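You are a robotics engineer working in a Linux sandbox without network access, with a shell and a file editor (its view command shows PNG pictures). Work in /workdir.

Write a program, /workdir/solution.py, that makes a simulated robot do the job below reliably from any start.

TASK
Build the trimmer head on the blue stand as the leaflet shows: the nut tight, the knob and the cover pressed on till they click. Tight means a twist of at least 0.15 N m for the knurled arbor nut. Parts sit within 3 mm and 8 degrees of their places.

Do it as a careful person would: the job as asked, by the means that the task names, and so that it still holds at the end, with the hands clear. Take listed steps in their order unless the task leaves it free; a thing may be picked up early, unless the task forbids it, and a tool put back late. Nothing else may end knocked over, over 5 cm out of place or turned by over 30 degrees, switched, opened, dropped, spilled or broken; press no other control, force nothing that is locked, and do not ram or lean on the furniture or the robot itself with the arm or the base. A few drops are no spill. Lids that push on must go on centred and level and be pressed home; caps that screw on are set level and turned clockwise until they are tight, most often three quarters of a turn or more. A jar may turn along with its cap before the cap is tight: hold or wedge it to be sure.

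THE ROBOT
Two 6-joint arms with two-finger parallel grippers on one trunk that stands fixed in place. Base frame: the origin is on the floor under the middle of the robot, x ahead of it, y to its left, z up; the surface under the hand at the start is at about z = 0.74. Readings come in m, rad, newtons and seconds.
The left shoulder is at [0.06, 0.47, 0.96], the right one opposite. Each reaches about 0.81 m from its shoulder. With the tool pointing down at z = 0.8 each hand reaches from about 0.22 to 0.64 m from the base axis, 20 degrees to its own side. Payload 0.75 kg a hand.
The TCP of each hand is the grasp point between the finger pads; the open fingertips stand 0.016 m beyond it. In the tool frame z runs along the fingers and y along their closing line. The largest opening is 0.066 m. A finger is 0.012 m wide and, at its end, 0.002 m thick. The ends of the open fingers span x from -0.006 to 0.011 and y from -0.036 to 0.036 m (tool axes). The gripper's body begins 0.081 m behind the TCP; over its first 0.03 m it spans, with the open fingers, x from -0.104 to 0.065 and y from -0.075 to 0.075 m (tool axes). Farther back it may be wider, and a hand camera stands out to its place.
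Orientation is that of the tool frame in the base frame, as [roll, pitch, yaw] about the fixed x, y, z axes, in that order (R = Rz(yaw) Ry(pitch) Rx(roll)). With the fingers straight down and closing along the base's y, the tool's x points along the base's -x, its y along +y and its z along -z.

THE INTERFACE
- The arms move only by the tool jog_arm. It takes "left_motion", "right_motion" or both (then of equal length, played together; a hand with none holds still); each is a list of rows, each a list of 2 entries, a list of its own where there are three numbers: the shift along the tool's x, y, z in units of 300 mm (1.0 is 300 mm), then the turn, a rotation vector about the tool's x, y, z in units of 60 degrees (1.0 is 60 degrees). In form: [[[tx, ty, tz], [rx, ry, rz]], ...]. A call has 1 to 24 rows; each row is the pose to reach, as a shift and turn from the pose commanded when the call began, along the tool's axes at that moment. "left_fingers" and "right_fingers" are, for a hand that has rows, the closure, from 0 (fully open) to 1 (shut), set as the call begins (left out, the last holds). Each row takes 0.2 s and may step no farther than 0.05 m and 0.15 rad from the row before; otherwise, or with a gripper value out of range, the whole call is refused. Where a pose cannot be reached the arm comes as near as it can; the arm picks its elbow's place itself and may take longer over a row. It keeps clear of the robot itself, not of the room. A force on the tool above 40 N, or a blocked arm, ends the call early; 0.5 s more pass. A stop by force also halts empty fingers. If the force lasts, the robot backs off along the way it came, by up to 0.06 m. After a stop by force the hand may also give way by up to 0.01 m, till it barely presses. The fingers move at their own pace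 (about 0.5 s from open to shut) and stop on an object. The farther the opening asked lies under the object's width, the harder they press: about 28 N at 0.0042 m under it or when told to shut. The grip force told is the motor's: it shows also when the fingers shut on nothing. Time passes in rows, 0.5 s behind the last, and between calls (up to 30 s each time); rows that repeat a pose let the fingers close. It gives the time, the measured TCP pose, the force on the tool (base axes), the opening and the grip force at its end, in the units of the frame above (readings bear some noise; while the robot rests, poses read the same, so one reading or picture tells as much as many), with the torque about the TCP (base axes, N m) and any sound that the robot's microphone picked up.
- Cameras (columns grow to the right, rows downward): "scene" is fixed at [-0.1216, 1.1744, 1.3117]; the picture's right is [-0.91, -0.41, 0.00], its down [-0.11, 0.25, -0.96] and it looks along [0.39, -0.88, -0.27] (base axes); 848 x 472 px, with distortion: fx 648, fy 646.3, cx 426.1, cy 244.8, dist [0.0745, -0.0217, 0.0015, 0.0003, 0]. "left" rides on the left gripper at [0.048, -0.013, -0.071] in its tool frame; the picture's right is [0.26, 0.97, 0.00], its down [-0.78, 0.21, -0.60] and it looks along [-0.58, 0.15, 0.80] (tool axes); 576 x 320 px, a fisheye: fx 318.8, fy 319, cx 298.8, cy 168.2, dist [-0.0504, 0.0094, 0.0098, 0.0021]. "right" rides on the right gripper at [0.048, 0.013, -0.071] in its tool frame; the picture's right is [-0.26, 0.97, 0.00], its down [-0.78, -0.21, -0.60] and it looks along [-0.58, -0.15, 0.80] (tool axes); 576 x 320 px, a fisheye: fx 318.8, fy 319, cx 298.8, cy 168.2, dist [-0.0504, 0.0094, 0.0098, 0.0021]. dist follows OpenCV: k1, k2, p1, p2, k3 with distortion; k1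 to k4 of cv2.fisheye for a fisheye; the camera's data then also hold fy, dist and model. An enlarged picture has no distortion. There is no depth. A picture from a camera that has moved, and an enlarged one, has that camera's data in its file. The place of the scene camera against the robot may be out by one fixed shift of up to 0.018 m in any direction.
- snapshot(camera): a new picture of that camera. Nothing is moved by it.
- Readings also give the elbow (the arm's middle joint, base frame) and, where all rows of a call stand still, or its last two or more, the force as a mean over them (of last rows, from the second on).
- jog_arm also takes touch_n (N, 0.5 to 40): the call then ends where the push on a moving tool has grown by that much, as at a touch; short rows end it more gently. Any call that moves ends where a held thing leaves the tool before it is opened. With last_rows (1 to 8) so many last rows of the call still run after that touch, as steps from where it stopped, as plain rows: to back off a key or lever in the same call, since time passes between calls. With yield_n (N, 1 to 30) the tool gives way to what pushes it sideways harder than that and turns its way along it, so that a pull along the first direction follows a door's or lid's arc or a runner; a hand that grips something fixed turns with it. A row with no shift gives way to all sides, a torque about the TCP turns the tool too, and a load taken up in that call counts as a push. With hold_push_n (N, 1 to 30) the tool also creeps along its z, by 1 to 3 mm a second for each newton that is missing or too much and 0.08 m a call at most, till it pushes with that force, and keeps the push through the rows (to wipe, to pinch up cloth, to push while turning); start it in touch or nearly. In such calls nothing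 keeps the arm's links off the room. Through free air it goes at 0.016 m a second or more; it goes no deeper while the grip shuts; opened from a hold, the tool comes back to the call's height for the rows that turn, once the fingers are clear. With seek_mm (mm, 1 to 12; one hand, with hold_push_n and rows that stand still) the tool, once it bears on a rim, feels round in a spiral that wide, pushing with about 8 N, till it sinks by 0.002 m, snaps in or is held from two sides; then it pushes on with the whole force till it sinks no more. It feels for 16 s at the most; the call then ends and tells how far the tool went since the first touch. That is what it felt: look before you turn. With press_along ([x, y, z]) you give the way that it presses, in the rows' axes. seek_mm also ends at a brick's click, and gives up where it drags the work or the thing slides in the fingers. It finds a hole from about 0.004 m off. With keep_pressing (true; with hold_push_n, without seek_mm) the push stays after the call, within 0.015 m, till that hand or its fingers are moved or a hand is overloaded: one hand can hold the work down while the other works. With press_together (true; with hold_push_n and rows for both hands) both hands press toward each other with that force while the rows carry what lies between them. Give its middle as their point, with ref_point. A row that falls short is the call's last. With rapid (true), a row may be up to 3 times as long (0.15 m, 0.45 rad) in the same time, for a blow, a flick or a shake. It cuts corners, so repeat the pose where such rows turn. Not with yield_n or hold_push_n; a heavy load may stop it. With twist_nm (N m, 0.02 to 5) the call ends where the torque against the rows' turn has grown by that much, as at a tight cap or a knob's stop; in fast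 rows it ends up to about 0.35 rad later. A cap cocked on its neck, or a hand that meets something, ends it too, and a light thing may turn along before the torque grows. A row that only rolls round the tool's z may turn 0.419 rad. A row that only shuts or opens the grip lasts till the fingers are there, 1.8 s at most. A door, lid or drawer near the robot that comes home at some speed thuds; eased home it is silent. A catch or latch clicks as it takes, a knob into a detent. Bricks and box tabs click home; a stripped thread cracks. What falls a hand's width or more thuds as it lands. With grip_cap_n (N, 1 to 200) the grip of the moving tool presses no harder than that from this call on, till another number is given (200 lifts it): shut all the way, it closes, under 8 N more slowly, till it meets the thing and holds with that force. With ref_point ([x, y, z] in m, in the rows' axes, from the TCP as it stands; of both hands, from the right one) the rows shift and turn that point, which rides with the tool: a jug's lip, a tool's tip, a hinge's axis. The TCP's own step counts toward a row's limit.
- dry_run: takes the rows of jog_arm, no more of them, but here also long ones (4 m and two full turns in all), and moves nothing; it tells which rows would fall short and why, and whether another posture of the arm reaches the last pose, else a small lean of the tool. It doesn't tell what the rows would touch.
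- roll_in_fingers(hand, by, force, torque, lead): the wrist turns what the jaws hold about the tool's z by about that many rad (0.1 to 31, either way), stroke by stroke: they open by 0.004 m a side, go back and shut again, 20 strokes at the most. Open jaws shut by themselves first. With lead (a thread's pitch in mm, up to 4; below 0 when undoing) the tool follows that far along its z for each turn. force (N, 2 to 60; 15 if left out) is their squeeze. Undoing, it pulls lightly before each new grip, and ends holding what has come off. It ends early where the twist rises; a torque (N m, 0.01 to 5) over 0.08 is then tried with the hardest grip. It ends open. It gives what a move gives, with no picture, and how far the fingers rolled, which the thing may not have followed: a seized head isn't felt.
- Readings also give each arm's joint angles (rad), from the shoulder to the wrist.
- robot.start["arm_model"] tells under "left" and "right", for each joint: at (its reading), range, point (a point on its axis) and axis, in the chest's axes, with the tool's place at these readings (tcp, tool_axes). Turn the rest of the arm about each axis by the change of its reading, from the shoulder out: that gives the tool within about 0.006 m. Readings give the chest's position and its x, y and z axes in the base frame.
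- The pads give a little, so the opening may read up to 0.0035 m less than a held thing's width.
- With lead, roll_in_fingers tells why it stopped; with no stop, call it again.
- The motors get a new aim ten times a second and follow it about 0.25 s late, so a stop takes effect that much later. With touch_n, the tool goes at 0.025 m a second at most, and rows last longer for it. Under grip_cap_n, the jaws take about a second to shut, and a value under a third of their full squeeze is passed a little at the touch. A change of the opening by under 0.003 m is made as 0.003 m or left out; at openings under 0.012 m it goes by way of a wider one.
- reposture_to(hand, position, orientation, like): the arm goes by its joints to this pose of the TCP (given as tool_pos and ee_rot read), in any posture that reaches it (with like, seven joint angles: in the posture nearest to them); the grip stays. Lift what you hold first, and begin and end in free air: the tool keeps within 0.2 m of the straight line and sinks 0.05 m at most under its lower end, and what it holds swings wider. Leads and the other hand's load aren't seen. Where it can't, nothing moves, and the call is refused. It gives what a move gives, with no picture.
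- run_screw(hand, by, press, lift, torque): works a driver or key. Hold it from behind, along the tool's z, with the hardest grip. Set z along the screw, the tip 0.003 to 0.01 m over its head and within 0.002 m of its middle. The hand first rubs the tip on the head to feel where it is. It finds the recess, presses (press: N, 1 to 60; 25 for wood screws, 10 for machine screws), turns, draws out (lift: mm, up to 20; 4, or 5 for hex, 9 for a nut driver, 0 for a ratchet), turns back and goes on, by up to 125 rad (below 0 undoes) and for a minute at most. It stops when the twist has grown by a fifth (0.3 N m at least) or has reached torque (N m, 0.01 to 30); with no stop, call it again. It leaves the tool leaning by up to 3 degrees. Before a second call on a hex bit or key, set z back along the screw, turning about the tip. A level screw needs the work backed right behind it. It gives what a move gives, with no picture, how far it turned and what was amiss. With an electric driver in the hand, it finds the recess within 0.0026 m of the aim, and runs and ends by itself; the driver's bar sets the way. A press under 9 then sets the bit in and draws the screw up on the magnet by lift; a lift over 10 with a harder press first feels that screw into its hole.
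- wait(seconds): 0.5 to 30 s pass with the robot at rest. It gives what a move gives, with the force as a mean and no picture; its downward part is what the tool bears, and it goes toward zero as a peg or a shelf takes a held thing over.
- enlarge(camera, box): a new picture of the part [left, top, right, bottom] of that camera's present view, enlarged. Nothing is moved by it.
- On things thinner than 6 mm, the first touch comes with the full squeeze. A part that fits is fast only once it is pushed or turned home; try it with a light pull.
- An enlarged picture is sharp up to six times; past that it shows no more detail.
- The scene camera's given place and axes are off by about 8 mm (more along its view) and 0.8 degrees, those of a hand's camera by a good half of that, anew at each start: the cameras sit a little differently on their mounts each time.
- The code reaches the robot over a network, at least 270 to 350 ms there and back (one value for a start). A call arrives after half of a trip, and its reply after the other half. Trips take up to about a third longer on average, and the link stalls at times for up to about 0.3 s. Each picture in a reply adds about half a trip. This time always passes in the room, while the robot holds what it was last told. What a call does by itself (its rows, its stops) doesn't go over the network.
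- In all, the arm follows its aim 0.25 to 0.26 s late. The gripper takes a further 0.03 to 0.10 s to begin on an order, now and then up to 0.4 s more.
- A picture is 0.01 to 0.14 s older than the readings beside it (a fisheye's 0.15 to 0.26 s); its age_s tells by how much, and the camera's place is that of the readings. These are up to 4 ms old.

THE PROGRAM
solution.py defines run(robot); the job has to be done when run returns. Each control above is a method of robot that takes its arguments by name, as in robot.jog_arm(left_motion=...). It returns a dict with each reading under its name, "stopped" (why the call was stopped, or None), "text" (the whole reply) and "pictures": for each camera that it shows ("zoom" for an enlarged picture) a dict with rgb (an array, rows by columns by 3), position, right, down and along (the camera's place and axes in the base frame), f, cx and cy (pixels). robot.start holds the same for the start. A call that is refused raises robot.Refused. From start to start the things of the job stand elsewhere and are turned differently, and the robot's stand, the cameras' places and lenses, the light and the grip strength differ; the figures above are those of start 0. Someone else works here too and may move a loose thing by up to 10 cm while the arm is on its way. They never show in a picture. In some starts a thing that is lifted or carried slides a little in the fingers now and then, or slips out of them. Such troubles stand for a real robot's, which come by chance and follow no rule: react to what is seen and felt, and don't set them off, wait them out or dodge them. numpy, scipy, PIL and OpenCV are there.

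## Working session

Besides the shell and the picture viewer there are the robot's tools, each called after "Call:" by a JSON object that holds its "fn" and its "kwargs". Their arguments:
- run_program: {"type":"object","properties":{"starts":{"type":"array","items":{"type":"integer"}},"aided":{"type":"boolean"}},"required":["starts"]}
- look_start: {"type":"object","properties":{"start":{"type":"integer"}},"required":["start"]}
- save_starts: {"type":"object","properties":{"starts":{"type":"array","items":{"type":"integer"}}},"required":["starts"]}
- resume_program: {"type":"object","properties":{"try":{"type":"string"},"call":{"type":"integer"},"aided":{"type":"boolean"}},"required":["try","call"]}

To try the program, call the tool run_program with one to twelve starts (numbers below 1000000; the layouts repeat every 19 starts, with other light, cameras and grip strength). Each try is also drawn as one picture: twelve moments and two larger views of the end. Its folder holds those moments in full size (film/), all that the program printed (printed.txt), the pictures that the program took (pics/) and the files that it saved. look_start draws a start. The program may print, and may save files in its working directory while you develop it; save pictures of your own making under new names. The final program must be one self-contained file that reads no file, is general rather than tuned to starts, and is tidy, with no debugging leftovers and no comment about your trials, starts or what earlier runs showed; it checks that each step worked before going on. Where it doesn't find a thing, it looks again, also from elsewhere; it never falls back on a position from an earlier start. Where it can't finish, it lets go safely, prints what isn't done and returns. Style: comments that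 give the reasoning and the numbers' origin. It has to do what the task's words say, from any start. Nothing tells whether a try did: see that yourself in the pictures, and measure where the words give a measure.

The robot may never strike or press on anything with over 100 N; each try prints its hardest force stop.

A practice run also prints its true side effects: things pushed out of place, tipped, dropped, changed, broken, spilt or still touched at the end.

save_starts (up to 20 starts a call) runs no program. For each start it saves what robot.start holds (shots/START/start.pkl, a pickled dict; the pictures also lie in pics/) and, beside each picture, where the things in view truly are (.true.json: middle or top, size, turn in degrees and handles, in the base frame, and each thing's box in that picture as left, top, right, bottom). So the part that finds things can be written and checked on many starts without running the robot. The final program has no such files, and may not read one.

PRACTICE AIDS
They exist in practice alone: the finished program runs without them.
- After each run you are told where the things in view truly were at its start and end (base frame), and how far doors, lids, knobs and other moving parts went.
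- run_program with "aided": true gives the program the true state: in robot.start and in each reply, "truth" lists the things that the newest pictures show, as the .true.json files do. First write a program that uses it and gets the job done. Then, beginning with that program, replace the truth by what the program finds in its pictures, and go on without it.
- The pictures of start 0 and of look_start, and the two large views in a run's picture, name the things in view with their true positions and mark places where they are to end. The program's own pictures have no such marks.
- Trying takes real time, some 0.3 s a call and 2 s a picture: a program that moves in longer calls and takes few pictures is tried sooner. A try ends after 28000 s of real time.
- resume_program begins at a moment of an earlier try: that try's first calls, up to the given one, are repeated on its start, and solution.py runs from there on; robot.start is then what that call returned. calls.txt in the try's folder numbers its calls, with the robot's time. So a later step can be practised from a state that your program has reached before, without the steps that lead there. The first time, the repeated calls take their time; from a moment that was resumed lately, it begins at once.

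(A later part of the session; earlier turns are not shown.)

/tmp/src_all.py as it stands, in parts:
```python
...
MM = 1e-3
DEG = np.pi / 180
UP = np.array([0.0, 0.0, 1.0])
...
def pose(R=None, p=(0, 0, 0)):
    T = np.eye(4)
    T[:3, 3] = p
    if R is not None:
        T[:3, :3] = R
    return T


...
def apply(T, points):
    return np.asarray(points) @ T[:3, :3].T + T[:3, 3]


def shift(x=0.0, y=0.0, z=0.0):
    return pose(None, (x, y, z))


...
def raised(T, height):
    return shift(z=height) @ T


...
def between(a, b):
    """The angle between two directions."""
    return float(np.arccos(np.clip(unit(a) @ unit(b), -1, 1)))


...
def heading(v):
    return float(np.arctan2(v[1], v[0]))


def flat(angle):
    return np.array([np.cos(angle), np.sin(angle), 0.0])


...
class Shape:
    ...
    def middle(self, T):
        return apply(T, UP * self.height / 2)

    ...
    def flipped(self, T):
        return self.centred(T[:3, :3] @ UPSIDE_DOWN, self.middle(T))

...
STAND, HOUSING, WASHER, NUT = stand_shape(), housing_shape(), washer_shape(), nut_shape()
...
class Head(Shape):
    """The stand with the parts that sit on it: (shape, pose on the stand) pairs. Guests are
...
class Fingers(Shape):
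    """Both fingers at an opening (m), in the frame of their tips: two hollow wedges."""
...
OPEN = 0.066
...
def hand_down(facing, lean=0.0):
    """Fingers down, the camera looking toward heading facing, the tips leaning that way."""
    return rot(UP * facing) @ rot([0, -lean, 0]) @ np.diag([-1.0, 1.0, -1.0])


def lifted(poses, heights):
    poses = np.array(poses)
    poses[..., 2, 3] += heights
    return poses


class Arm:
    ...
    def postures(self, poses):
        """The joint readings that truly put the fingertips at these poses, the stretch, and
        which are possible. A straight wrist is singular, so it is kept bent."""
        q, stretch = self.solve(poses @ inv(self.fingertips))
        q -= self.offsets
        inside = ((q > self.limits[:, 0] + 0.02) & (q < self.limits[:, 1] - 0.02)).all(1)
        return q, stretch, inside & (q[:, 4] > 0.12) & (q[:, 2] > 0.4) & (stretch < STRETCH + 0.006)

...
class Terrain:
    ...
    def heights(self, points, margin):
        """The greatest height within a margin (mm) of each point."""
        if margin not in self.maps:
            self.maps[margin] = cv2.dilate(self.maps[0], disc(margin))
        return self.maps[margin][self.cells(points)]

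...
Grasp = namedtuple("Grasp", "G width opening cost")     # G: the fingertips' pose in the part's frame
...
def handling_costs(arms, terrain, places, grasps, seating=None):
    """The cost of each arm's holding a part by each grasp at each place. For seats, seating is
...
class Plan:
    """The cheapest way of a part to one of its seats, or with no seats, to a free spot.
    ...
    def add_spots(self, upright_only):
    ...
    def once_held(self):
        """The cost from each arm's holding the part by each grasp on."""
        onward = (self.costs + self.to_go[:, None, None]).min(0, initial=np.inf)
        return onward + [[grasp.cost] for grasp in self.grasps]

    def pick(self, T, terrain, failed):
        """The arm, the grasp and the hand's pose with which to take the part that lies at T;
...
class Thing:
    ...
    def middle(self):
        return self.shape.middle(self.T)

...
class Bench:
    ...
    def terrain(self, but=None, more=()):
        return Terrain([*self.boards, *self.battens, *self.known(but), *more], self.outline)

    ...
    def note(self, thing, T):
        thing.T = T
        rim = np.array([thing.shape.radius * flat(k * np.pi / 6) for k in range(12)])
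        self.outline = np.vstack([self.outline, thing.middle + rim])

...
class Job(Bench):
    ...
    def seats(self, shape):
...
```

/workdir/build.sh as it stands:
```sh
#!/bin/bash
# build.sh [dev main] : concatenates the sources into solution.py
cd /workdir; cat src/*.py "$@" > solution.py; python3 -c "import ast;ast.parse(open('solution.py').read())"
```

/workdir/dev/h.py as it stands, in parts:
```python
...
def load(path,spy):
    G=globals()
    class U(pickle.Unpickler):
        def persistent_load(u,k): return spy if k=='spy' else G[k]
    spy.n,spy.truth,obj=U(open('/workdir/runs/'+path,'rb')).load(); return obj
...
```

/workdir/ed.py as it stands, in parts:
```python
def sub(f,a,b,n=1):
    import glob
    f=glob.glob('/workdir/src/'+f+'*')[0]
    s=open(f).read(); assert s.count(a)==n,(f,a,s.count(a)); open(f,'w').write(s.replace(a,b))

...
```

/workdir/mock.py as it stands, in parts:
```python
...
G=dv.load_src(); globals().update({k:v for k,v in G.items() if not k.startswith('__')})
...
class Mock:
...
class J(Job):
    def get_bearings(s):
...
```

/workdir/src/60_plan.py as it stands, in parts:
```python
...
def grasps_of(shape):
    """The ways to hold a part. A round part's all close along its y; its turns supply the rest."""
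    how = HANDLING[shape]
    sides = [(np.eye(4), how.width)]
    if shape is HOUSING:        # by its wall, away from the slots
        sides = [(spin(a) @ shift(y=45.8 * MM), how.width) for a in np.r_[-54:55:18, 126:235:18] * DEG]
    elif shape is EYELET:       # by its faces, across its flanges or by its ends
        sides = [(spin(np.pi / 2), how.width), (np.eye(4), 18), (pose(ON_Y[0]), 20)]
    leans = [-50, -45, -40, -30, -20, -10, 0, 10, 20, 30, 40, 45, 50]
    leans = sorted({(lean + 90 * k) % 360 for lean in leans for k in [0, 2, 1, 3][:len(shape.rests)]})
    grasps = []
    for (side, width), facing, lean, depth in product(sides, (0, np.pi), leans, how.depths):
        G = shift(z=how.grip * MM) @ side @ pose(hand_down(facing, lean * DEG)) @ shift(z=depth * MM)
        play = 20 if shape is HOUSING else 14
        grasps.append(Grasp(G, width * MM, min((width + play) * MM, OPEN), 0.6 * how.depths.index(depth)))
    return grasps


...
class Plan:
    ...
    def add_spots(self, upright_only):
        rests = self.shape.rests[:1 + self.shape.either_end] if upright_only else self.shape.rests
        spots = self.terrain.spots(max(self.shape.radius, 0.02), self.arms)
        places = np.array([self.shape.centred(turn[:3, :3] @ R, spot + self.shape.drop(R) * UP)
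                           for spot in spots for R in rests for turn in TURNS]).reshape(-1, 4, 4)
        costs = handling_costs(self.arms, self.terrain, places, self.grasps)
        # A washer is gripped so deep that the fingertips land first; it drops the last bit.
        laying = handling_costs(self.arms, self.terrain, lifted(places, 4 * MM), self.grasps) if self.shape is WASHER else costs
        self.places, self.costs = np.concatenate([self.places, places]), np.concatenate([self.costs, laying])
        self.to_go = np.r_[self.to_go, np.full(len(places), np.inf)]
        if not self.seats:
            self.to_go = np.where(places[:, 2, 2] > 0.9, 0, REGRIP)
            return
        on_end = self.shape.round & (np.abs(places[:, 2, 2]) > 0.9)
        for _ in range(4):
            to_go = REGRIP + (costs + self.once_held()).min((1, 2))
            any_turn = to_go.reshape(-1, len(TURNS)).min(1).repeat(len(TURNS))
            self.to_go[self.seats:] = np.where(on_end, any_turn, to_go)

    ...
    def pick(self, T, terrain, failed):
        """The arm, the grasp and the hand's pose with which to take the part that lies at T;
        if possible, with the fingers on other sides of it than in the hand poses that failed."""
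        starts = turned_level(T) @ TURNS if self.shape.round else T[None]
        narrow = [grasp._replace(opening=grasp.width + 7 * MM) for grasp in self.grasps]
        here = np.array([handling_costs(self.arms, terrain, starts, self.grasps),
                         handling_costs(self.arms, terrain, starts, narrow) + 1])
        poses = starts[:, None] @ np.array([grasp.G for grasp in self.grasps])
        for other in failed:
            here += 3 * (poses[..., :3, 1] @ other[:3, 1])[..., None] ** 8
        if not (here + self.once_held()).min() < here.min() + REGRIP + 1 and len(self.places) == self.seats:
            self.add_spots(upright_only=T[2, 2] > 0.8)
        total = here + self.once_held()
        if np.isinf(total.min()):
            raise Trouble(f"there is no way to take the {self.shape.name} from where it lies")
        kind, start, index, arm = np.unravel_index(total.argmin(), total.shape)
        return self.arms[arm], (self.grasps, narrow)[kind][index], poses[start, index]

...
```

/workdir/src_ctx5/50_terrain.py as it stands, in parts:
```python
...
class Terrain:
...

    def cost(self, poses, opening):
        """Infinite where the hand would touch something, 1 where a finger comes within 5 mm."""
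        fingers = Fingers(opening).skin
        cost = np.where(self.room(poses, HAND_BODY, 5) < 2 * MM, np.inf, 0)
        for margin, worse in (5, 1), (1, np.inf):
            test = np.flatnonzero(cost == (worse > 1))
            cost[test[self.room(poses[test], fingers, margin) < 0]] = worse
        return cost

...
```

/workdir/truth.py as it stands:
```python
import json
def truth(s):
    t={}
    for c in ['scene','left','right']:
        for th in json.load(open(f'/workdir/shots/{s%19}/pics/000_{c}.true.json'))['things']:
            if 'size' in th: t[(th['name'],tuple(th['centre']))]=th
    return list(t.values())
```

```bash
cd /workdir && cat src/15_parts.py src/25_colour.py
```

```text
# The sizes below were measured by fitting the models to pictures taken from many sides.

def stand_shape():
    s = Shape("stand", "blue", 2.5, fold=2)
    for r, z in (65.7, 2), (65.7, 14), (63.7, 16), (20.75, 16), (20.75, 29.4), (20.3, 30):
        s.ring(r, z)
    s.walls = [(20.75, 16, 29.4)]
    s.spacing = 1.2
    s.ring(3.95, 51.45)
    for x, y, z in (11, 5.95, 30), (11, 5.95, 33.4), (9.95, 4.95, 34.4):     # the key
        s.rectangle(x, y, z)
    s.tubes = [(0, 65.7, 0, 14), (0, 63.7, 0, 16), (0, 20.75, 0, 29.4), (0, 20.3, 0, 30),
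               (0, 5, 0, 50.4), (0, 3.95, 0, 51.45)]
    s.boxes = [((-11, -5.95, 0), (11, 5.95, 33.4)), ((-9.95, -4.95, 0), (9.95, 4.95, 34.4))]
    return s


def housing_shape():
    """A cup with the key's hole in its floor and a slot at either end of its x."""
    s = Shape("housing", "grey", 2.2, fold=2)
    for r, z in (47.8, 42), (44.9, 42), (47.75, 0), (43.8, 5):
        s.ring(r, z, keep=lambda a: np.abs(np.sin(a)) > 0.3)
    s.spacing = 1.3
    for z in 0, 5:
        s.rectangle(11.4, 6.43, z)
    for x in -47.3, -43.35, 43.35, 47.3:
        s.path((x, 6.35, 39), (x, 6.35, 12.9), (x, -6.35, 12.9), (x, -6.35, 39))
    s.tubes = [(0, 47.75, 0, 5), (44.9, 47.75, 0, 42), (43.8, 47.75, 0, 40.5)]
    s.cuts = [((-11.4, -6.43, -5), (11.4, 6.43, 6)), ((-60, -6.35, 12.9), (60, 6.35, 60))]
    return s


def washer_shape():
    s = Shape("washer", "grey", 1.0, rests=(UPRIGHT, UPSIDE_DOWN))
    s.either_end = True
    for r, z in (15.9, 3), (15.9, 0), (5.4, 3), (5.4, 0.65):
        s.ring(r, z)
    s.tubes = [(5.4, 15.9, 0.6, 3), (6, 15.9, 0, 3)]
    return s


def nut_shape():
    s = Shape("nut", "brass", 0.9, rests=(UPRIGHT, UPSIDE_DOWN, *ON_X))
    s.either_end = True
    for r, z in (9.87, 16), (10.16, 1.05), (5.26, 16), (5.26, 1.05):
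        s.ring(r, z)
    s.walls = [(10.16, 1, 15)]
    s.tubes = [(5.26, 10.16, 1, 15), (5.26, 9.87, 1, 16), (6.3, 9.2, 0, 16)]
    return s


def eyelet_shape():
    """An H in section; its two faces look along x, and its grooves widen at the bottom."""
    s = Shape("eyelet", "brass", 0.9, fold=2, rests=(UPRIGHT, UPSIDE_DOWN, *ON_X, *ON_Y))
    a = np.arange(20) * np.pi / 10
    for i in 1, -1:
        s.path((i * 5, -9, 20), (i * 5, 9, 20))
        s.path((-2.45, i * 6, 20), (2.45, i * 6, 20))
        s.path((i * 5, -9, 0), (i * 5, 9, 0), (i * 3.3, 9, 0), (i * 3.3, -9, 0), (i * 5, -9, 0))
        for j in 1, -1:
            s.path((i * 5, j * 9, 0), (i * 5, j * 9, 20), (i * 2.45, j * 9, 20), (i * 2.45, j * 6, 20))
            s.path((i * 2.45, j * 9, 20), (i * 2.45, j * 9, 1.5))
        for r in 2.4, 4.8:      # the boss on the face and the dark hole in it
            s.add(np.c_[0 * a + i * 5.65, r * np.cos(a), 10 + r * np.sin(a)],
                  np.c_[0 * a, -np.sin(a), np.cos(a)])
    s.rectangle(2.45, 5.2, 0)
    s.boxes = [((-5, -9, 0), (-3.3, 9, 20)), ((3.3, -9, 0), (5, 9, 20)),
               ((-5, -9, 1.5), (-2.45, 9, 20)), ((2.45, -9, 1.5), (5, 9, 20)),
               ((-5, -6, 1.5), (5, 6, 20)), ((-2.45, -5.2, 0), (2.45, 5.2, 20))]
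    return s


class Spring(Shape):
    """Six turns of wire, closer at the ends. Its edges are the wire's two outlines."""

    RADIUS, WIRE = 12.35, 0.95
    TURNS, HEIGHTS = [0, 1, 5, 6], [1.05, 3.2, 24.8, 26.95]

    def __init__(self):
        super().__init__("spring", "wire", 3, fold=1, rests=(UPRIGHT, UPSIDE_DOWN, *ON_X))
        self.either_end = True
        self.sure = 0.33    # the shiny wire mirrors what is behind it, so fewer edges show
        t = (np.arange(150) + 0.5) / 25
        a = 2 * np.pi * t
        wire = np.c_[self.RADIUS * np.cos(a), self.RADIUS * np.sin(a), np.interp(t, self.TURNS, self.HEIGHTS)]
        self.add(wire, [unit(d) for d in np.gradient(wire, axis=0)])
        self.tubes = [(self.RADIUS - self.WIRE, self.RADIUS + self.WIRE, 0, 28)]

    def edges(self, eye):
        aside = np.cross(self.tangents, eye - self.points)
        aside *= self.WIRE / np.linalg.norm(aside, axis=1, keepdims=True)
        return np.vstack([self.points + aside, self.points - aside]), np.vstack([self.tangents] * 2)

    def hides(self, P, grow):
        near = self.holds(P)
        x, y, z = P[near].T
        turns = (np.arctan2(y, x) / (2 * np.pi) % 1)[:, None] + np.arange(6)
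        rise = np.abs(z[:, None] - np.interp(turns, self.TURNS, self.HEIGHTS)).min(1)
        near[near] = np.hypot(np.hypot(x, y) - self.RADIUS, rise) < self.WIRE + grow / 3
        return near


def spool_shape():
    s = Shape("spool", "black", 2)
    for r, z in (37.8, 0.2), (37.8, 3), (37.8, 18.1), (37.8, 21), (18.85, 21), (18.85, 41.5):
        s.ring(r, z)
    s.walls = [(18.85, 21, 41.5)]
    s.spacing = 1.3
    for r, z in (7.86, 41.5), (7.86, 48.35), (6.46, 50):      # the peg
        s.ring(r, z)
    s.tubes = [(0, 37.8, 0, 3), (0, 33, 0, 21), (0, 37.8, 18.1, 21), (0, 18.85, 0, 41.5),
               (0, 7.86, 0, 48.35), (0, 6.46, 0, 50)]
    return s


def knob_shape():
    s = Shape("knob", "purple", 1.5)
    s.ring(16.76, 20.7)
    s.ring(19.73, 0.9)
    s.walls, s.brows = [(19.73, 1, 15.7)], [(19.73, 15.7)]
    s.tubes = [(0, 19.73, 0.9, 15.7), (0, 16.76, 0, 20.7)]
    return s


def cover_shape():
    s = Shape("cover", "purple", 2)
    for r, z in (48.8, 8.4), (48.8, 10), (26.35, 10), (26.35, 24), (21.3, 24), (21.3, 8.4):
        s.ring(r, z)
    s.walls = [(26.35, 10, 24)]
    s.tubes = [(21.3, 48.8, 8.4, 10), (21.3, 26.35, 8.4, 24), (41, 43.5, 0, 9)]
    return s


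def slab(name, x, y, z):
    s = Shape(name, None, 1, fold=2)
    s.boxes = [((-x / 2, -y / 2, 0), (x / 2, y / 2, z))]
    return s


STAND, HOUSING, WASHER, NUT = stand_shape(), housing_shape(), washer_shape(), nut_shape()
EYELET, SPRING, SPOOL, KNOB, COVER = eyelet_shape(), Spring(), spool_shape(), knob_shape(), cover_shape()
# The parts lie on and round two green boards; the washer lies across a batten on one of them.
BOARD_TOP = TABLE + 9 * MM
BATTEN = slab("batten", 10, 44, 8)
LANE = slab("lane", 170, 170, 12)       # room that is kept free round the stand


class Head(Shape):
    """The stand with the parts that sit on it: (shape, pose on the stand) pairs. Guests are
    parts whose seating is still to be seen; they only hide the others."""

    def __init__(self, members, guests=()):
        super().__init__("stand", "blue", 1, fold=2)
        self.members, self.solids = members, [*members, *guests]
        self.radius = STAND.radius
        self.skin = np.vstack([apply(T, shape.skin) for shape, T in self.solids])
        self.height = self.skin[:, 2].max()

    def place(self, shape):
        return next(T for member, T in self.members if member is shape)

    def edges(self, eye):
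        points, tangents = [], []
        for shape, T in self.members:
            if shape in (STAND, HOUSING, COVER):    # the others are small or sit loosely
                P, D = shape.edges(apply(inv(T), eye * MM) / MM)
                points.append(apply(T, P * MM) / MM)
                tangents.append(D @ T[:3, :3].T)
        return np.vstack(points), np.vstack(tangents)

    def hides(self, P, grow):
        near = (np.hypot(P[..., 0], P[..., 1]) < self.radius / MM + 1) & (P[..., 2] < self.height / MM + 1)
        Q = P[near] * MM
        near[near] = np.any([shape.hides(apply(inv(T), Q) / MM, grow) for shape, T in self.solids], 0)
        return near


class Fingers(Shape):
    """Both fingers at an opening (m), in the frame of their tips: two hollow wedges."""

    def __init__(self, opening):
        super().__init__("fingers", "black", 1.3, fold=1)
        self.half = opening / MM / 2
        self.height, self.extent = 0, 0.12
        for side in (-1, 1):
            def corner(x, z, out=0.0):
                return x, side * (self.half + out - 0.097 * z), z
            self.path(corner(-22.65, -51), corner(-5.05, 0), corner(5.05, 0), corner(14.25, -46))
            self.path(corner(-12.61, -51), corner(-1.08, -17.78), corner(4.62, -46))
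            self.path(corner(5.05, 0, 1.65), corner(14.53, -46, 16.95))

    @staticmethod
    def section(back):
        """A wedge's bounds in x, and in y outward from the pad, so far behind its tip."""
        return -5.05 - 0.345 * back, 5.05 + 0.2 * back, 0.097 * back, 1.65 + 0.38 * back

    @cached_property
    def skin(self):
        back = np.r_[0:60:2.5, 60:100:8]
        far, near, inner, outer = self.section(back)
        near = near + np.interp(back, [42, 55, 75, 100], [0, 15, 12, 0])       # the knuckle
        lines = [(x, y) for x in (far, near) for y in (inner, outer)] + [(0 * back, outer)]
        return np.vstack([np.c_[x, side * (self.half + y), -back] for side in (-1, 1) for x, y in lines]) * MM

    @cached_property
    def lumps(self):
        _, y, z = self.skin.T
        return [self.skin[(side * y > 0) & half] for side in (-1, 1) for half in (z > -0.043, z < -0.042)]

    def holds(self, P, grow=0.0):
        x, y, back = P[..., 0], np.abs(P[..., 1]) - self.half, -P[..., 2]
        far, near, inner, outer = self.section(back)
        wedge = (x > far - grow) & (x < near + grow)
        knuckle = np.hypot(x - 16, back - 60) < 15 + grow
        return (back > -grow) & (back < 100) & (wedge | knuckle) & (y > inner - grow) & (y < outer + grow)


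# ------------------------------------------------------------------- clues by colour

# Tests on a pixel's log red / green (r), log blue / green (b) and log brightness (v), each less
# that of the wooden table, which takes out the light and the camera's cast. The bounds lie
# midway between the values measured on the parts and on what is round them.
COLOURS = {
    "green": lambda r, b, v: np.hypot(r + 0.28, b - 0.23) < 0.055,
    "blue": lambda r, b, v: (r < -0.3) & (b > 0.42),
    "purple": lambda r, b, v: (r > -0.05) & (b > 0.48),
    "brass": lambda r, b, v: (b < -0.2) | ((v > 0.15) & (r < -0.1) & (b < 0.1)),
    "grey": lambda r, b, v: (b > 0.285) & (b < 0.43) & (r > -0.3) & (r < -0.1) & (v > -1.1),
    "black": lambda r, b, v: (b > 0.2) & (r < -0.1) & (v < -0.5),
    "wire": lambda r, b, v: (np.abs(v - cv2.medianBlur(v, 5)) > 0.05) & (r < 0) & (b > 0) & (b < 0.43),
}
CELL = 0.002
GRID = np.mgrid[0.15:0.9:CELL, -0.75:0.75:CELL].transpose(1, 2, 0)     # the table, seen from above


def fisheye(lens, eye, points):
    """Where points lie in a hand camera's whole picture."""
    c = apply(inv(eye), points)
    aside = np.linalg.norm(c[..., :2], axis=-1, keepdims=True) + 1e-12
    angle = np.minimum(np.arctan2(aside, c[..., 2:]), 1.4)
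    bent = angle * np.polyval(list(lens["dist"])[::-1] + [1], angle ** 2)
    return [lens["cx"], lens["cy"]] + lens["f"] * bent * c[..., :2] / aside


def free_pixels(lens, eye, screens, margin=6):
    """The part of a hand camera's whole picture that these (shape, pose) pairs leave free."""
    free = np.ones(lens["rgb"].shape[:2], np.uint8)
    for shape, T in screens:
        for lump in shape.lumps:
            cv2.fillConvexPoly(free, cv2.convexHull(fisheye(lens, eye, apply(T, lump)).astype(np.int32)), 0)
    return cv2.erode(free, disc(margin))


def sampled(mask, pixels):
    return cv2.remap(mask.astype(np.float32), pixels.astype(np.float32), None, cv2.INTER_LINEAR)


class Glance:
    """A hand camera's whole picture, for finding where to look closer."""

    def __init__(self, picture, eye, screens):
        self.lens, self.eye = picture, eye
        log = np.log(cv2.GaussianBlur(picture["rgb"], (0, 0), 0.6).astype(np.float32) + 8)
        tints = np.array([log[..., 0] - log[..., 1], log[..., 2] - log[..., 1], log.mean(2)])
        wood = (tints[0] > 0.1) & (tints[1] < -0.2) & (tints[1] > -0.7)
        usual = np.array([0.2, -0.34, 5.0], np.float32)
        self.tints = tints - (np.median(tints[:, wood], 1) if wood.mean() > 0.03 else usual)[:, None, None]
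        self.free = free_pixels(picture, eye, screens)

    def from_above(self, colour, z, known=()):
        """Where on the level plane at z the picture shows that colour (None: anything)."""
        mask = self.free * free_pixels(self.lens, self.eye, known, 2)
        if colour:
            mask *= COLOURS[colour](*self.tints)
        return sampled(mask, fisheye(self.lens, self.eye, np.dstack([GRID, np.full(GRID.shape[:2], z)])))

    def clues(self, shape, known=()):
        """Patches of the part's colour and size that belong to nothing known, as (strength,
        point); a full one has 0.45."""
        z = TABLE + 5 * MM + min(shape.height / 2, 0.02) * (shape.colour != "blue")
        patch = self.from_above(shape.colour, z, known)
        if shape.colour in ("blue", "wire"):    # fills in the stand's grey hub and the spring's bore
            patch = cv2.morphologyEx(patch, cv2.MORPH_CLOSE, disc(0.5 * shape.radius / CELL))
        size = 0.6 * shape.extent / CELL
        match = cv2.GaussianBlur(patch, (0, 0), size) - cv2.GaussianBlur(patch, (0, 0), 2 * size)
        peaks = (match == cv2.dilate(match, disc(4))) & (match > 0.04)
        return [(float(strength), np.r_[xy, z]) for strength, xy in zip(match[peaks], GRID[peaks])]


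def disc(radius):
    return cv2.getStructuringElement(cv2.MORPH_ELLIPSE, (2 * int(radius) + 1,) * 2)


def find_boards(glances):
    """The green boards, as (shape, pose) pairs."""
    green, seen = (sum(glance.from_above(colour, BOARD_TOP) for glance in glances) for colour in ("green", None))
    mask = cv2.morphologyEx((green > 0.3 * np.maximum(seen, 1)).astype(np.uint8), cv2.MORPH_OPEN, disc(3))
    count, labels = cv2.connectedComponents(mask)
    boards = []
    for label in range(1, count):
        cells = GRID[labels == label]
        if len(cells) * CELL ** 2 > 0.012:      # a board has 0.04 square metres, less what lies on it
            middle, sides, degrees = cv2.minAreaRect((cells / MM).astype(np.float32))
            boards.append((slab("board", *np.add(sides, 2), 9),
                           shift(*np.multiply(middle, MM), TABLE) @ spin(degrees * DEG)))
    return boards
```

```bash
cd /workdir && cat > t17.py <<'E'
import mock,pickle,sys
from mock import *
def setup(n):
    r=Mock(n); j=J(r); j.n=n; j.get_bearings(); return j
if __name__=='__main__':
    j=setup(14); T=pickle.load(open('runs/032_start14/o_0135.pkl','rb'))
    import glob
    for f in sorted(glob.glob('runs/032_start14/o_013*.pkl')):
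        o=pickle.load(open(f,'rb')); print(f,o['name']); 
        if o['name']=='housing': T=o['T']
    print(T)
    part=j.loose[0]; part.T=T; j.head.T=shift(-.082,.059)@j.head.T
    p=Plan(j.arms,HOUSING,j.terrain(part),j.seats(HOUSING))
    here=handling_costs(j.arms,j.terrain(part),T[None],p.grasps)[0]
    p.add_spots(True)
    oh=p.once_held()
    for i,g in enumerate(p.grasps):
        P=T@g.G; q,st,ok=j.arms[0].postures(P[None])
        if st[0]<.6: print(i,'ang %.0f'%(heading(g.G[:3,3])/DEG),'lean part %.0f world %.0f roll %.2f'%(between(-g.G[:3,2],UP)/DEG,between(-P[:3,2],UP)/DEG,P[2,1]),'st %.3f'%st[0],q[0],here[i],oh[i])
E
python3 t17.py
```

```text
runs/032_start14/o_0131.pkl stand
runs/032_start14/o_0133.pkl housing
runs/032_start14/o_0135.pkl stand
runs/032_start14/o_0137.pkl housing
runs/032_start14/o_0139.pkl stand
[[ 0.987 -0.028  0.158  0.731]
 [ 0.043  0.995 -0.095  0.176]
 [-0.155  0.101  0.983  0.747]
 [ 0.     0.     0.     1.   ]]
145 ang 67 lean part 50 world 40 roll -0.05 st 0.598 [ 0.382  1.238  0.516 -0.155  0.705 -2.977] [inf inf] [3.304 5.429]
197 ang 85 lean part 50 world 41 roll -0.10 st 0.600 [ 0.471  1.259  0.479 -0.53   0.853 -2.44 ] [inf inf] [3.168 5.375]
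431 ang -121 lean part 50 world 39 roll 0.01 st 0.597 [0.447 1.231 0.534 0.153 0.702 2.919] [inf inf] [3.442 3.549]
```

View /workdir/shots/14/pics/000_scene.png

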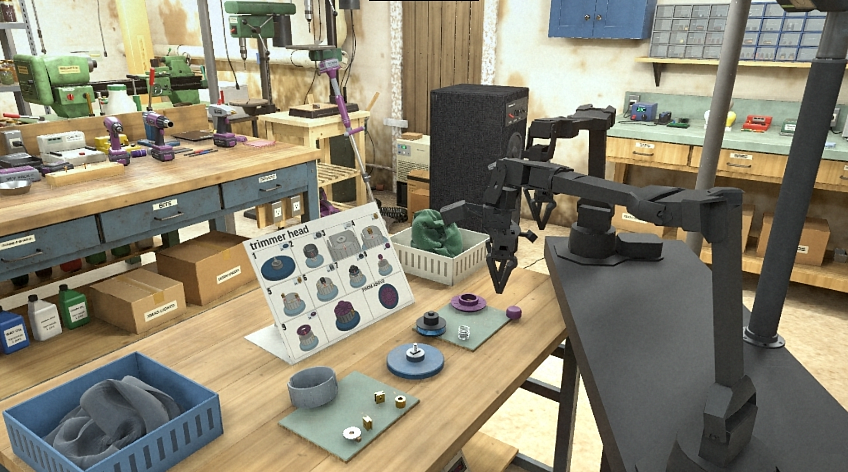

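```bash
cd /workdir && cat src/20_fit.py; cat ed.py
```

```text
# ---------------------------------------------------------------------- edge fitting

class View:
    """An enlarged (pinhole) picture; eye is the camera's pose: x right, y down, z along."""

    def __init__(self, picture, eye):
        self.rgb = np.ascontiguousarray(picture["rgb"])
        self.f, self.centre = picture["f"], np.array([picture["cx"], picture["cy"]])
        self.eye = eye
        self.size = self.rgb.shape[0]
        # On a log scale an edge in the shade or on the black spool counts like one in the light.
        self.log = np.log(self.rgb.astype(np.float32) + 25)
        self._slopes = {}

    def project(self, points):
        c = apply(inv(self.eye), points)
        return self.centre + self.f * c[..., :2] / np.maximum(c[..., 2:], 1e-3)

    def shows(self, uv, margin=4):
        return ((uv > margin) & (uv < self.size - 1 - margin)).all(-1)

    def slopes(self, blur):
        """The picture's gradients, and the strength that grain alone gives them."""
        if blur not in self._slopes:
            soft = cv2.GaussianBlur(self.log, (0, 0), blur)
            gx = cv2.Sobel(soft, cv2.CV_32F, 1, 0, scale=1 / 8)
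            gy = cv2.Sobel(soft, cv2.CV_32F, 0, 1, scale=1 / 8)
            grain = float(np.median(np.linalg.norm(gx[::4, ::4], axis=2)))
            self._slopes[blur] = gx, gy, grain
        return self._slopes[blur]

    def crossings(self, uv, normals, reach):
        """Up to six edges along each normal: their offsets (px) and how clear they are (0 to 1)."""
        gx, gy, grain = self.slopes(1.0)
        t = np.arange(-reach - 1, reach + 2)
        along = np.c_[-normals[:, 1], normals[:, 0]]
        sx = sy = 0
        for side in (-2.0, 0.0, 2.0):   # a short stretch of the edge averages the grain out
            at = (uv + side * along)[:, None] + t[None, :, None] * normals[:, None]
            at = at.astype(np.float32)
            sx = sx + cv2.remap(gx, at, None, cv2.INTER_LINEAR) / 3
            sy = sy + cv2.remap(gy, at, None, cv2.INTER_LINEAR) / 3
        nx, ny = normals[:, 0, None, None], normals[:, 1, None, None]
        across = np.linalg.norm(sx * nx + sy * ny, axis=2)
        askew = np.linalg.norm(sy * nx - sx * ny, axis=2)
        a, b, c = across[:, :-2], across[:, 1:-1], across[:, 2:]
        strength = np.where((b >= a) & (b > c), np.maximum(b - 2 * askew[:, 1:-1], 0), 0)
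        offset = t[1:-1] + 0.5 * (a - c) / np.minimum(a - 2 * b + c, -1e-9)
        best = np.argsort(-strength, axis=1)[:, :6]
        strength = np.take_along_axis(strength, best, 1)
        level = 0.008 + 1.5 * grain
        return np.take_along_axis(offset, best, 1), strength ** 2 / (strength ** 2 + level ** 2)

    @cached_property
    def maps(self):
        """For 12 directions of an edge's normal, at a quarter size: is such an edge near?"""
        gx, gy, grain = self.slopes(1.5)
        xx, yy, xy = (gx * gx).sum(2), (gy * gy).sum(2), (gx * gy).sum(2)
        angle, strength = 0.5 * np.arctan2(2 * xy, xx - yy), np.sqrt(xx + yy)
        grid = np.mgrid[:self.size, :self.size][::-1].astype(np.float32)
        step = np.array([np.cos(angle), np.sin(angle)])
        ridge = np.ones(strength.shape, bool)
        for side in (-1, 1):
            ridge &= strength >= cv2.remap(strength, *(grid + side * step), cv2.INTER_LINEAR)
        clear = ridge * strength ** 2 / (strength ** 2 + (0.012 + 2 * grain) ** 2)
        n, maps = self.size // 4, []
        for k in range(12):
            like = np.exp(-0.5 * (wrap(angle - k * np.pi / 12, np.pi) / 0.2) ** 2)
            small = (clear * like)[:4 * n, :4 * n].reshape(n, 4, n, 4).max((1, 3)).astype(np.float32)
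            near, far = cv2.dilate(small, np.ones((3, 3))), cv2.dilate(small, np.ones((5, 5)))
            maps.append(np.pad(0.3 * small + 0.4 * near + 0.3 * far, MAP_RIM))
        return maps


MAP_RIM = 60        # cells of padding, which let an outline slide over the picture's border
RAY_STEPS = np.r_[np.arange(0.7, 12, 0.7), np.arange(12, 100, 1.8)]   # mm; no wall is under 2 mm


def seen_edges(view, shape, T, screens=()):
    """The edge points of shape at T that neither it nor a screen (shape, pose) hides."""
    eye = apply(inv(T), view.eye[:3, 3]) / MM
    P, D = shape.edges(eye)
    keep = view.shows(view.project(apply(T, P * MM)))
    P, D = P[keep], D[keep]
    toward = (eye - P) / np.linalg.norm(eye - P, axis=1, keepdims=True)
    rays = P[:, None] + RAY_STEPS[None, :, None] * toward[:, None]
    # An edge that points at the camera shrinks to a dot.
    hidden = shape.hides(rays, -0.25).any(1) | (np.abs((D * toward).sum(1)) > 0.97)
    P, D, toward = P[~hidden], D[~hidden], toward[~hidden]
    # A ring seen edge-on stacks many points on one line; points within 0.9 mm count once.
    cells = np.round(view.project(apply(T, P * MM)) * norm(eye) / view.f / 0.9)
    keep = np.sort(np.unique(cells @ [1, 1e4], return_index=True)[1])
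    P, D, toward = P[keep], D[keep], toward[keep]
    steps = np.r_[RAY_STEPS, np.arange(100, norm(eye), 3)]
    for other, at in screens:
        into = inv(at) @ T
        start, way = apply(into, P * MM) / MM, toward @ into[:3, :3].T
        aside = np.cross(UP * other.height / 2 / MM - start, way)
        hidden = np.linalg.norm(aside, axis=1) < other.extent / MM + 1
        rays = start[hidden, None] + steps[None, :, None] * way[hidden, None]
        short = steps < np.linalg.norm(eye - P[hidden], axis=1, keepdims=True) - 20
        hidden[hidden] = (other.hides(rays, 0.3) & short).any(1)
        P, D, toward = P[~hidden], D[~hidden], toward[~hidden]
    return P * MM, D


def outline(view, T, P, D):
    uv = view.project(apply(T, P))
    d = view.project(apply(T, P + 1e-4 * D)) - uv
    d /= np.maximum(np.linalg.norm(d, axis=1, keepdims=True), 1e-9)
    return uv, np.c_[-d[:, 1], d[:, 0]]


class Fit:
    """A fitted pose, and how well the picture bears out each visible edge point (0 to 1)."""

    def __init__(self, T, support=()):
        self.T, self.count = T, len(support)
        self.score = float(np.sum(support)) / (self.count + 10)     # a few points prove little
        self.evidence = float(np.sum(support)) - 0.25 * self.count  # what is beyond chance


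def firmness(shift_sd, tilt_sd, turn_sd, axis=UP):
    """Information matrix of a pose known to these spreads; turn is about axis."""
    along = np.outer(axis, axis)
    info = np.zeros((6, 6))
    info[:3, :3] = np.eye(3) / np.square(shift_sd)
    info[3:, 3:] = (np.eye(3) - along) / tilt_sd ** 2 + along / turn_sd ** 2
    return info


def refine(view, shape, T, prior, screens=(), reaches=(14, 7, 4, 3)):
    """Gauss-Newton on the distances between the model's edges and the picture's, which are
    sought within ever fewer pixels."""
    anchor = T
    for reach in reaches:
        P, D = seen_edges(view, shape, T, screens)
        if len(P) < 12:
            return Fit(T)
        uv, normals = outline(view, T, P, D)
        offsets, clear = view.crossings(uv, normals, reach)
        for spread in (reach / 2, reach / 2.6, reach / 3.3):
            W = apply(T, P)
            c = apply(inv(view.eye), W)
            pull = np.c_[normals, -(normals * c[:, :2]).sum(1) / c[:, 2]] * (view.f / c[:, 2:])
            pull = pull @ view.eye[:3, :3].T
            J = np.c_[pull, np.cross(W - T[:3, 3], pull)]
            miss = offsets - ((view.project(W) - uv) * normals).sum(1)[:, None]
            like = clear * np.exp(-0.5 * (miss / spread) ** 2)
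            pick = like.argmax(1)[:, None]
            miss, like = np.take_along_axis(miss, pick, 1)[:, 0], np.take_along_axis(like, pick, 1)[:, 0]
            # Neighbouring points share their errors, so each counts as 2.5 spreads unsure.
            w = like / (2.5 * spread) ** 2
            info = J.T @ (w[:, None] * J)
            T = nudged(T, np.linalg.solve(info + prior, J.T @ (w * miss) + prior @ gap(T, anchor)))
    miss = offsets - ((view.project(apply(T, P)) - uv) * normals).sum(1)[:, None]
    return Fit(T, (clear * np.exp(-0.5 * (miss / 1.3) ** 2)).max(1))


def slide(view, shape, T, radius, screens=()):
    """Shifts the model's outline over the picture by up to radius (m); gives the best
    match and the pose moved there, across the line of sight."""
    P, D = seen_edges(view, shape, T, screens)
    if len(P) < 12:
        return 0.0, T
    step = max(1, len(P) // 250)
    uv, normals = outline(view, T, P[::step], D[::step])
    depth = apply(inv(view.eye), T[:3, 3])[2]
    n = min(int(radius * view.f / depth / 4) + 1, MAP_RIM)
    bins = np.round(np.arctan2(normals[:, 1], normals[:, 0]) / np.pi * 12).astype(int) % 12
    total = np.zeros((2 * n + 1, 2 * n + 1), np.float32)
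    for (x, y), k in zip((uv // 4).astype(int) + MAP_RIM - n, bins):
        total += view.maps[k][y:y + 2 * n + 1, x:x + 2 * n + 1]
    y, x = np.unravel_index(total.argmax(), total.shape)
    move = view.eye[:3, :2] @ np.array([x - n, y - n]) * 4 * depth / view.f
    return float(total[y, x]) / (len(uv) + 10), pose(T[:3, :3], T[:3, 3] + move)


def search(view, shape, guesses, radius, spreads, screens=(), tries=4):
    """The best fit within radius of any guessed pose; spreads are of their distance and tilt."""
    slid = sorted((slide(view, shape, T, radius, screens) for T in guesses), key=lambda s: -s[0])
    fits = [refine(view, shape, T, prior_for(shape, T, *spreads), screens) for _, T in slid[:tries]]
    return max(fits, key=lambda fit: fit.score)


def prior_for(shape, T, shift_sd, turn_sd):
    """The picture tells nothing of a plain round part's turn, so that is pinned."""
    return firmness(shift_sd, turn_sd, 2 * turn_sd if shape.fold else 1e-3, T[:3, 2])


def resting_turns(shape):
    """Turns to every way in which a part may rest on a flat top. Rests that differ only in
    which end is which look so much alike that one of them will do."""
    spins = np.arange(6) * np.pi / 3 if shape is SPRING else [0]
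    return [rot(UP * k * np.pi / 12) @ R @ rot(UP * turn) for R in shape.rests[::2] for turn in spins
            for k in range(12 if shape is EYELET or R is not UPRIGHT else 1)]


def leaning_turns(shape):
    """Turns to every tilt in which a part may come to lean on something."""
    step = 22.5 if shape is EYELET else 15 if len(shape.rests) > 1 else 11
    spins = np.arange(0, 180, step) * DEG if shape is EYELET else [0]
    return [rot(flat(way) * tilt) @ rot(UP * turn)
            for tilt in np.arange(step, 91 if len(shape.rests) > 1 else 34, step) * DEG
            for way in np.arange(0, 2 * np.pi, step * DEG / np.sin(tilt)) for turn in spins]


def best_turned(view, shape, fit, screens, margin):
    """Rings fit at any turn; this finds the one at which the key, slots or coils fit too."""
    if shape is EYELET or not shape.fold:
        return fit
    guesses = [fit.T @ spin(k * np.pi / 18 / shape.fold) for k in range(36)]
    turned = search(view, shape, guesses, 3 * MM, (0.004, 0.05), screens)
    return turned if turned.evidence > fit.evidence + margin else fit


def identify(view, shape, point, radius, levels, screens):
    """Fits a part of unknown pose that is seen near point and rests at one of these heights."""
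    eye = view.eye[:3, 3]
    ray = (point - eye) / (point - eye)[2]

    def best_of(turns):
        guesses = [shape.centred(R, eye + ray * (level + shape.drop(R) - eye[2]))
                   for R, level in product(turns, levels)]
        fit = search(view, shape, guesses, radius, (0.004, 0.1), screens, tries=6)
        if shape is EYELET and end_evidence(view, shape, fit.T, screens) < 0:
            fit = refine(view, shape, shape.flipped(fit.T), firmness(0.002, 0.1, 0.1), screens, (4, 3))
        return best_turned(view, shape, fit, screens, 0)

    fit = best_of(resting_turns(shape))
    if fit.score < shape.sure + 0.22 and not isinstance(shape, Head):
        # Seen edge-on, a washer would fit any seam of the table.
        leaning = best_of([R for R in leaning_turns(shape) if shape is not WASHER or abs(R[:, 2] @ unit(ray)) > 0.5])
        if leaning.score > fit.score + 0.06:
            return leaning
    return fit


def settled(view, shape, T, levels, screens):
    """A fitted pose, bettered by knowing that a part which seems to lie flat does so, and
    most likely on one of the levels."""
    flat_down = shape.rested(T)
    if flat_down is None:
        return T
    middle = shape.middle(flat_down)
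    ray = middle - view.eye[:3, 3]
    miss = min((level + shape.drop(flat_down[:3, :3]) - middle[2] for level in levels), key=abs)
    if abs(miss) < 3 * MM:
        flat_down = shift(*ray * miss / ray[2]) @ flat_down
    return refine(view, shape, flat_down, firmness([0.005, 0.005, MM], 0.003, 0.03), screens, (5, 3)).T


def end_evidence(view, shape, T, screens):
    """Above 0 if the picture shows the part's ends as T has them, below 0 if swapped."""
    as_is, swapped = [refine(view, shape, at, firmness(MM, 0.02, 0.02), screens, (4, 3))
                      for at in (T, shape.flipped(T))]
    return as_is.evidence - swapped.evidence

def sub(f,a,b,n=1):
    import glob
    f=glob.glob('/workdir/src/'+f+'*')[0]
    s=open(f).read(); assert s.count(a)==n,(f,a,s.count(a)); open(f,'w').write(s.replace(a,b))

def between(f,a,b,new):
    import glob
    f=glob.glob('/workdir/src/'+f+'*')[0]; s=open(f).read(); i=s.index(a); j=s.index(b,i); open(f,'w').write(s[:i]+new+s[j:])
```

```bash
cd /workdir && cat > /tmp/e.py <<'E'
from ed import sub, between
between('60','    leans = [-50,','    return grasps\n','''    leans = sorted({(sign * lean + 90 * k) % 360 for sign in (1, -1) for k in [0, 2, 1, 3][:len(shape.rests)]
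                    for lean in (0, 10, 20, 30, 40, 45, 50, 55, 60)})
    play, grasps = 20 if shape is HOUSING else 14, []
    for (side, width), facing, lean, depth in product(sides, (0, np.pi), np.radians(leans), how.depths):
        # Of leaning fingertips, only the lower corners get down beside a washer that lies flat.
        corner = np.clip(-8 * np.sin(2 * lean), -5.5, 5.5) if shape is WASHER and depth < how.grip else 0
        G = shift(z=how.grip * MM) @ side @ pose(hand_down(facing, lean)) @ shift(corner * MM, 0, depth * MM)
        grasps.append(Grasp(G, width * MM, min((width + play) * MM, OPEN), 0.6 * how.depths.index(depth)))
''')
sub('60','''        here = np.array([handling_costs(self.arms, terrain, starts, self.grasps),
                         handling_costs(self.arms, terrain, starts, narrow) + 1])
''','''        on_top = lifted(starts, terrain.sunk(self.shape, T))
        here = np.array([handling_costs(self.arms, terrain, on_top, self.grasps),
                         handling_costs(self.arms, terrain, on_top, narrow) + 1])
''')
sub('60','''        costs = handling_costs(self.arms, self.terrain, places, self.grasps)
        # A washer is gripped so deep that the fingertips land first; it drops the last bit.
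        laying = handling_costs(self.arms, self.terrain, lifted(places, 4 * MM), self.grasps) if self.shape is WASHER else costs
''','''        costs = laying = handling_costs(self.arms, self.terrain, places, self.grasps)
        if self.shape is WASHER:    # it is gripped so deep that the fingertips land first, and drops the rest
            laying = handling_costs(self.arms, self.terrain, lifted(places, 4 * MM), self.grasps)
''')
sub('50','''    def cost(self, poses, opening):''','''    def sunk(self, shape, T):
        """How far an error of seeing has put a part's underside below what it rests on."""
        points = apply(T, shape.skin)
        underside = points[points[:, 2] < points[:, 2].min() + 0.5 * MM]
        return np.clip(np.median(self.heights(underside, 0) - underside[:, 2]), 0, 5 * MM)

    def cost(self, poses, opening):''')
E
PYTHONPATH=. python3 /tmp/e.py && python3 t17.py | tail -8
cat > t18.py <<'E'
from t17 import *
j=setup(12); part=j.loose[1]
j.head.shape=Head(j.head.shape.members+[(HOUSING,shift(z=.03))]); j.loose.pop(0)
for x,y,z in [(.4,.3,.738),(.4,-.1,.74),(.62,.3,.74),(.68,.3,.74),(.7,-.25,.74),(.72,-.2,.74)]:
  for flip in 0,1:
    T=shift(x,y,z); T=WASHER.flipped(T) if flip else T
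    j.note(part,T); t=time.time()
    z0=j.terrain(part).heights(T[None,:3,3],0)[0]; T=raised(T,z0-.74); part.T=T
    p=Plan(j.arms,WASHER,j.terrain(part),j.seats(WASHER))
    try:
        a,g,H=p.pick(T,j.terrain(part),[]); P=apply(H,Fingers(.03).skin); k=P[:,2].argmin()
        print(' ',(P[k]-WASHER.middle(T))@np.array([np.cross(H[:3,1],UP),UP]).T*1e3,'%.1f s'%(time.time()-t))
    except Trouble: print()
E
python3 t18.py
```

```text
592 ang -116 lean part 55 world 44 roll -0.01 st 0.591 [ 0.446  1.203  0.633  0.209  0.547 -0.277] [inf inf] [3.761 3.68 ]
593 ang -121 lean part 55 world 44 roll -0.01 st 0.588 [ 0.445  1.171  0.685  0.218  0.528 -0.287] [1.956   inf] [4.359 4.286]
594 ang -115 lean part 60 world 49 roll -0.01 st 0.580 [ 0.443  1.151  0.785  0.335  0.369 -0.403] [2.158   inf] [4.416 4.414]
595 ang -121 lean part 60 world 49 roll -0.01 st 0.576 [ 0.442  1.124  0.828  0.351  0.354 -0.422] [2.055   inf] [5.013 5.021]
630 ang -97 lean part 60 world 50 roll -0.05 st 0.594 [ 0.538  1.257  0.594 -0.488  0.494 -2.573] [inf inf] [6.305 4.994]
631 ang -103 lean part 60 world 50 roll -0.05 st 0.590 [ 0.54   1.222  0.654 -0.514  0.473 -2.543] [inf inf] [6.877 5.557]
662 ang -97 lean part 60 world 50 roll 0.05 st 0.597 [ 0.537  1.277  0.538 -0.458  0.525  0.534] [inf inf] [5.192 5.517]
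663 ang -103 lean part 60 world 50 roll 0.05 st 0.593 [ 0.539  1.239  0.606 -0.484  0.5    0.564] [inf inf] [5.766 5.833]
 was:l0°38  [ 5.05 -1.2 ] 2.0 s
 was:l0°38  [ 5.05 -1.2 ] 2.0 s
 was:r0°51  [ 5.05 -1.2 ] 0.2 s
 was:r0°51  [ 5.05 -1.2 ] 0.2 s
 was:l20°54  [-0.497 -1.096] 2.0 s
 was:l20°54  [-0.497 -1.096] 2.0 s
 was:l30°54  [-0.99  -0.814] 2.1 s
 was:l30°54  [-0.99  -0.814] 2.1 s
 was:r40°55  [-1.116 -0.63 ] 2.1 s
 was:r40°55  [-1.116 -0.63 ] 2.1 s
 was:r40°58  [-1.116 -0.63 ] 2.1 s
 was:r40°58  [-1.116 -0.63 ] 2.1 s
```

```bash
cd /workdir && timeout 550 python3 mock.py 0 5 10 14 18 && ./build.sh dev/log.py
```

```text
0: [shove l20°55 [-0.03  0.02]] hou:l10°49>10°51 was:l10°37>10°51 nut:l10°46>10°51 eye:l0°35F_0°37 eye:l40°40F_50°50 eye:l0°44>0°52 eye:l10°50>10°56 spr:r30°41>30°53 spo:r30°43>30°53 kno:l20°55>20°48 cov:r30°39>30°53 [shove l6°46 [ 0.039 -0.029]]  T=1374 calls=552 cpu=23
5: eye:l0°52F_0°51 [shove l30°57 [-0.15 -0.01]] hou:l0°48>0°54 was:l10°33>10°52 nut:l10°44>10°52 eye:l10°53F !there is no place to put the eyelet! !there is no place to put the eyelet! !there is no place to put the eyelet! !there is no place to put the eyelet! !there is no place to put the eyelet! !there is no place to put the eyelet! !there is no place to put the eyelet! !there is no place to put the eyelet!  T=673 calls=281 cpu=34
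10: hou:l0°44>1°52 was:l0°38>0°52 nut:l0°41>0°52 eye:l20°50>20°49 eye:l10°44>10°56 spr:r20°39>20°55 spo:r30°45>30°52 kno:r30°36>30°52 cov:r30°40>30°52  T=1173 calls=454 cpu=12
14: [shove r40°56 [-0.09  0.06]] hou:l45°59>45°52 was:l10°57>10°51 nut:l10°53>10°51 eye:l10°55>10°51 eye:l20°57>20°48 spr:r35°49>35°55 spo:r40°51>40°55 kno:r40°41>40°54 cov:r40°46>40°54 [shove l11°43 [ 0.101 -0.066]] [shove l11°45 [ 0.088 -0.057]] [shove l11°47 [ 0.074 -0.048]] [shove l18°46 [ 0.061 -0.04 ]] [shove l18°47 [ 0.047 -0.031]] [shove l18°49 [ 0.033 -0.022]]  T=1505 calls=607 cpu=18
18: hou:l10°45>11°54 was:l10°31>10°55 nut:l10°39>10°55 eye:l10°46>10°53 eye:l20°41>20°54 spr:r10°48>10°53 spo:r20°54>20°50 kno:r10°40>10°54 cov:r10°50>10°54  T=1211 calls=470 cpu=12
```

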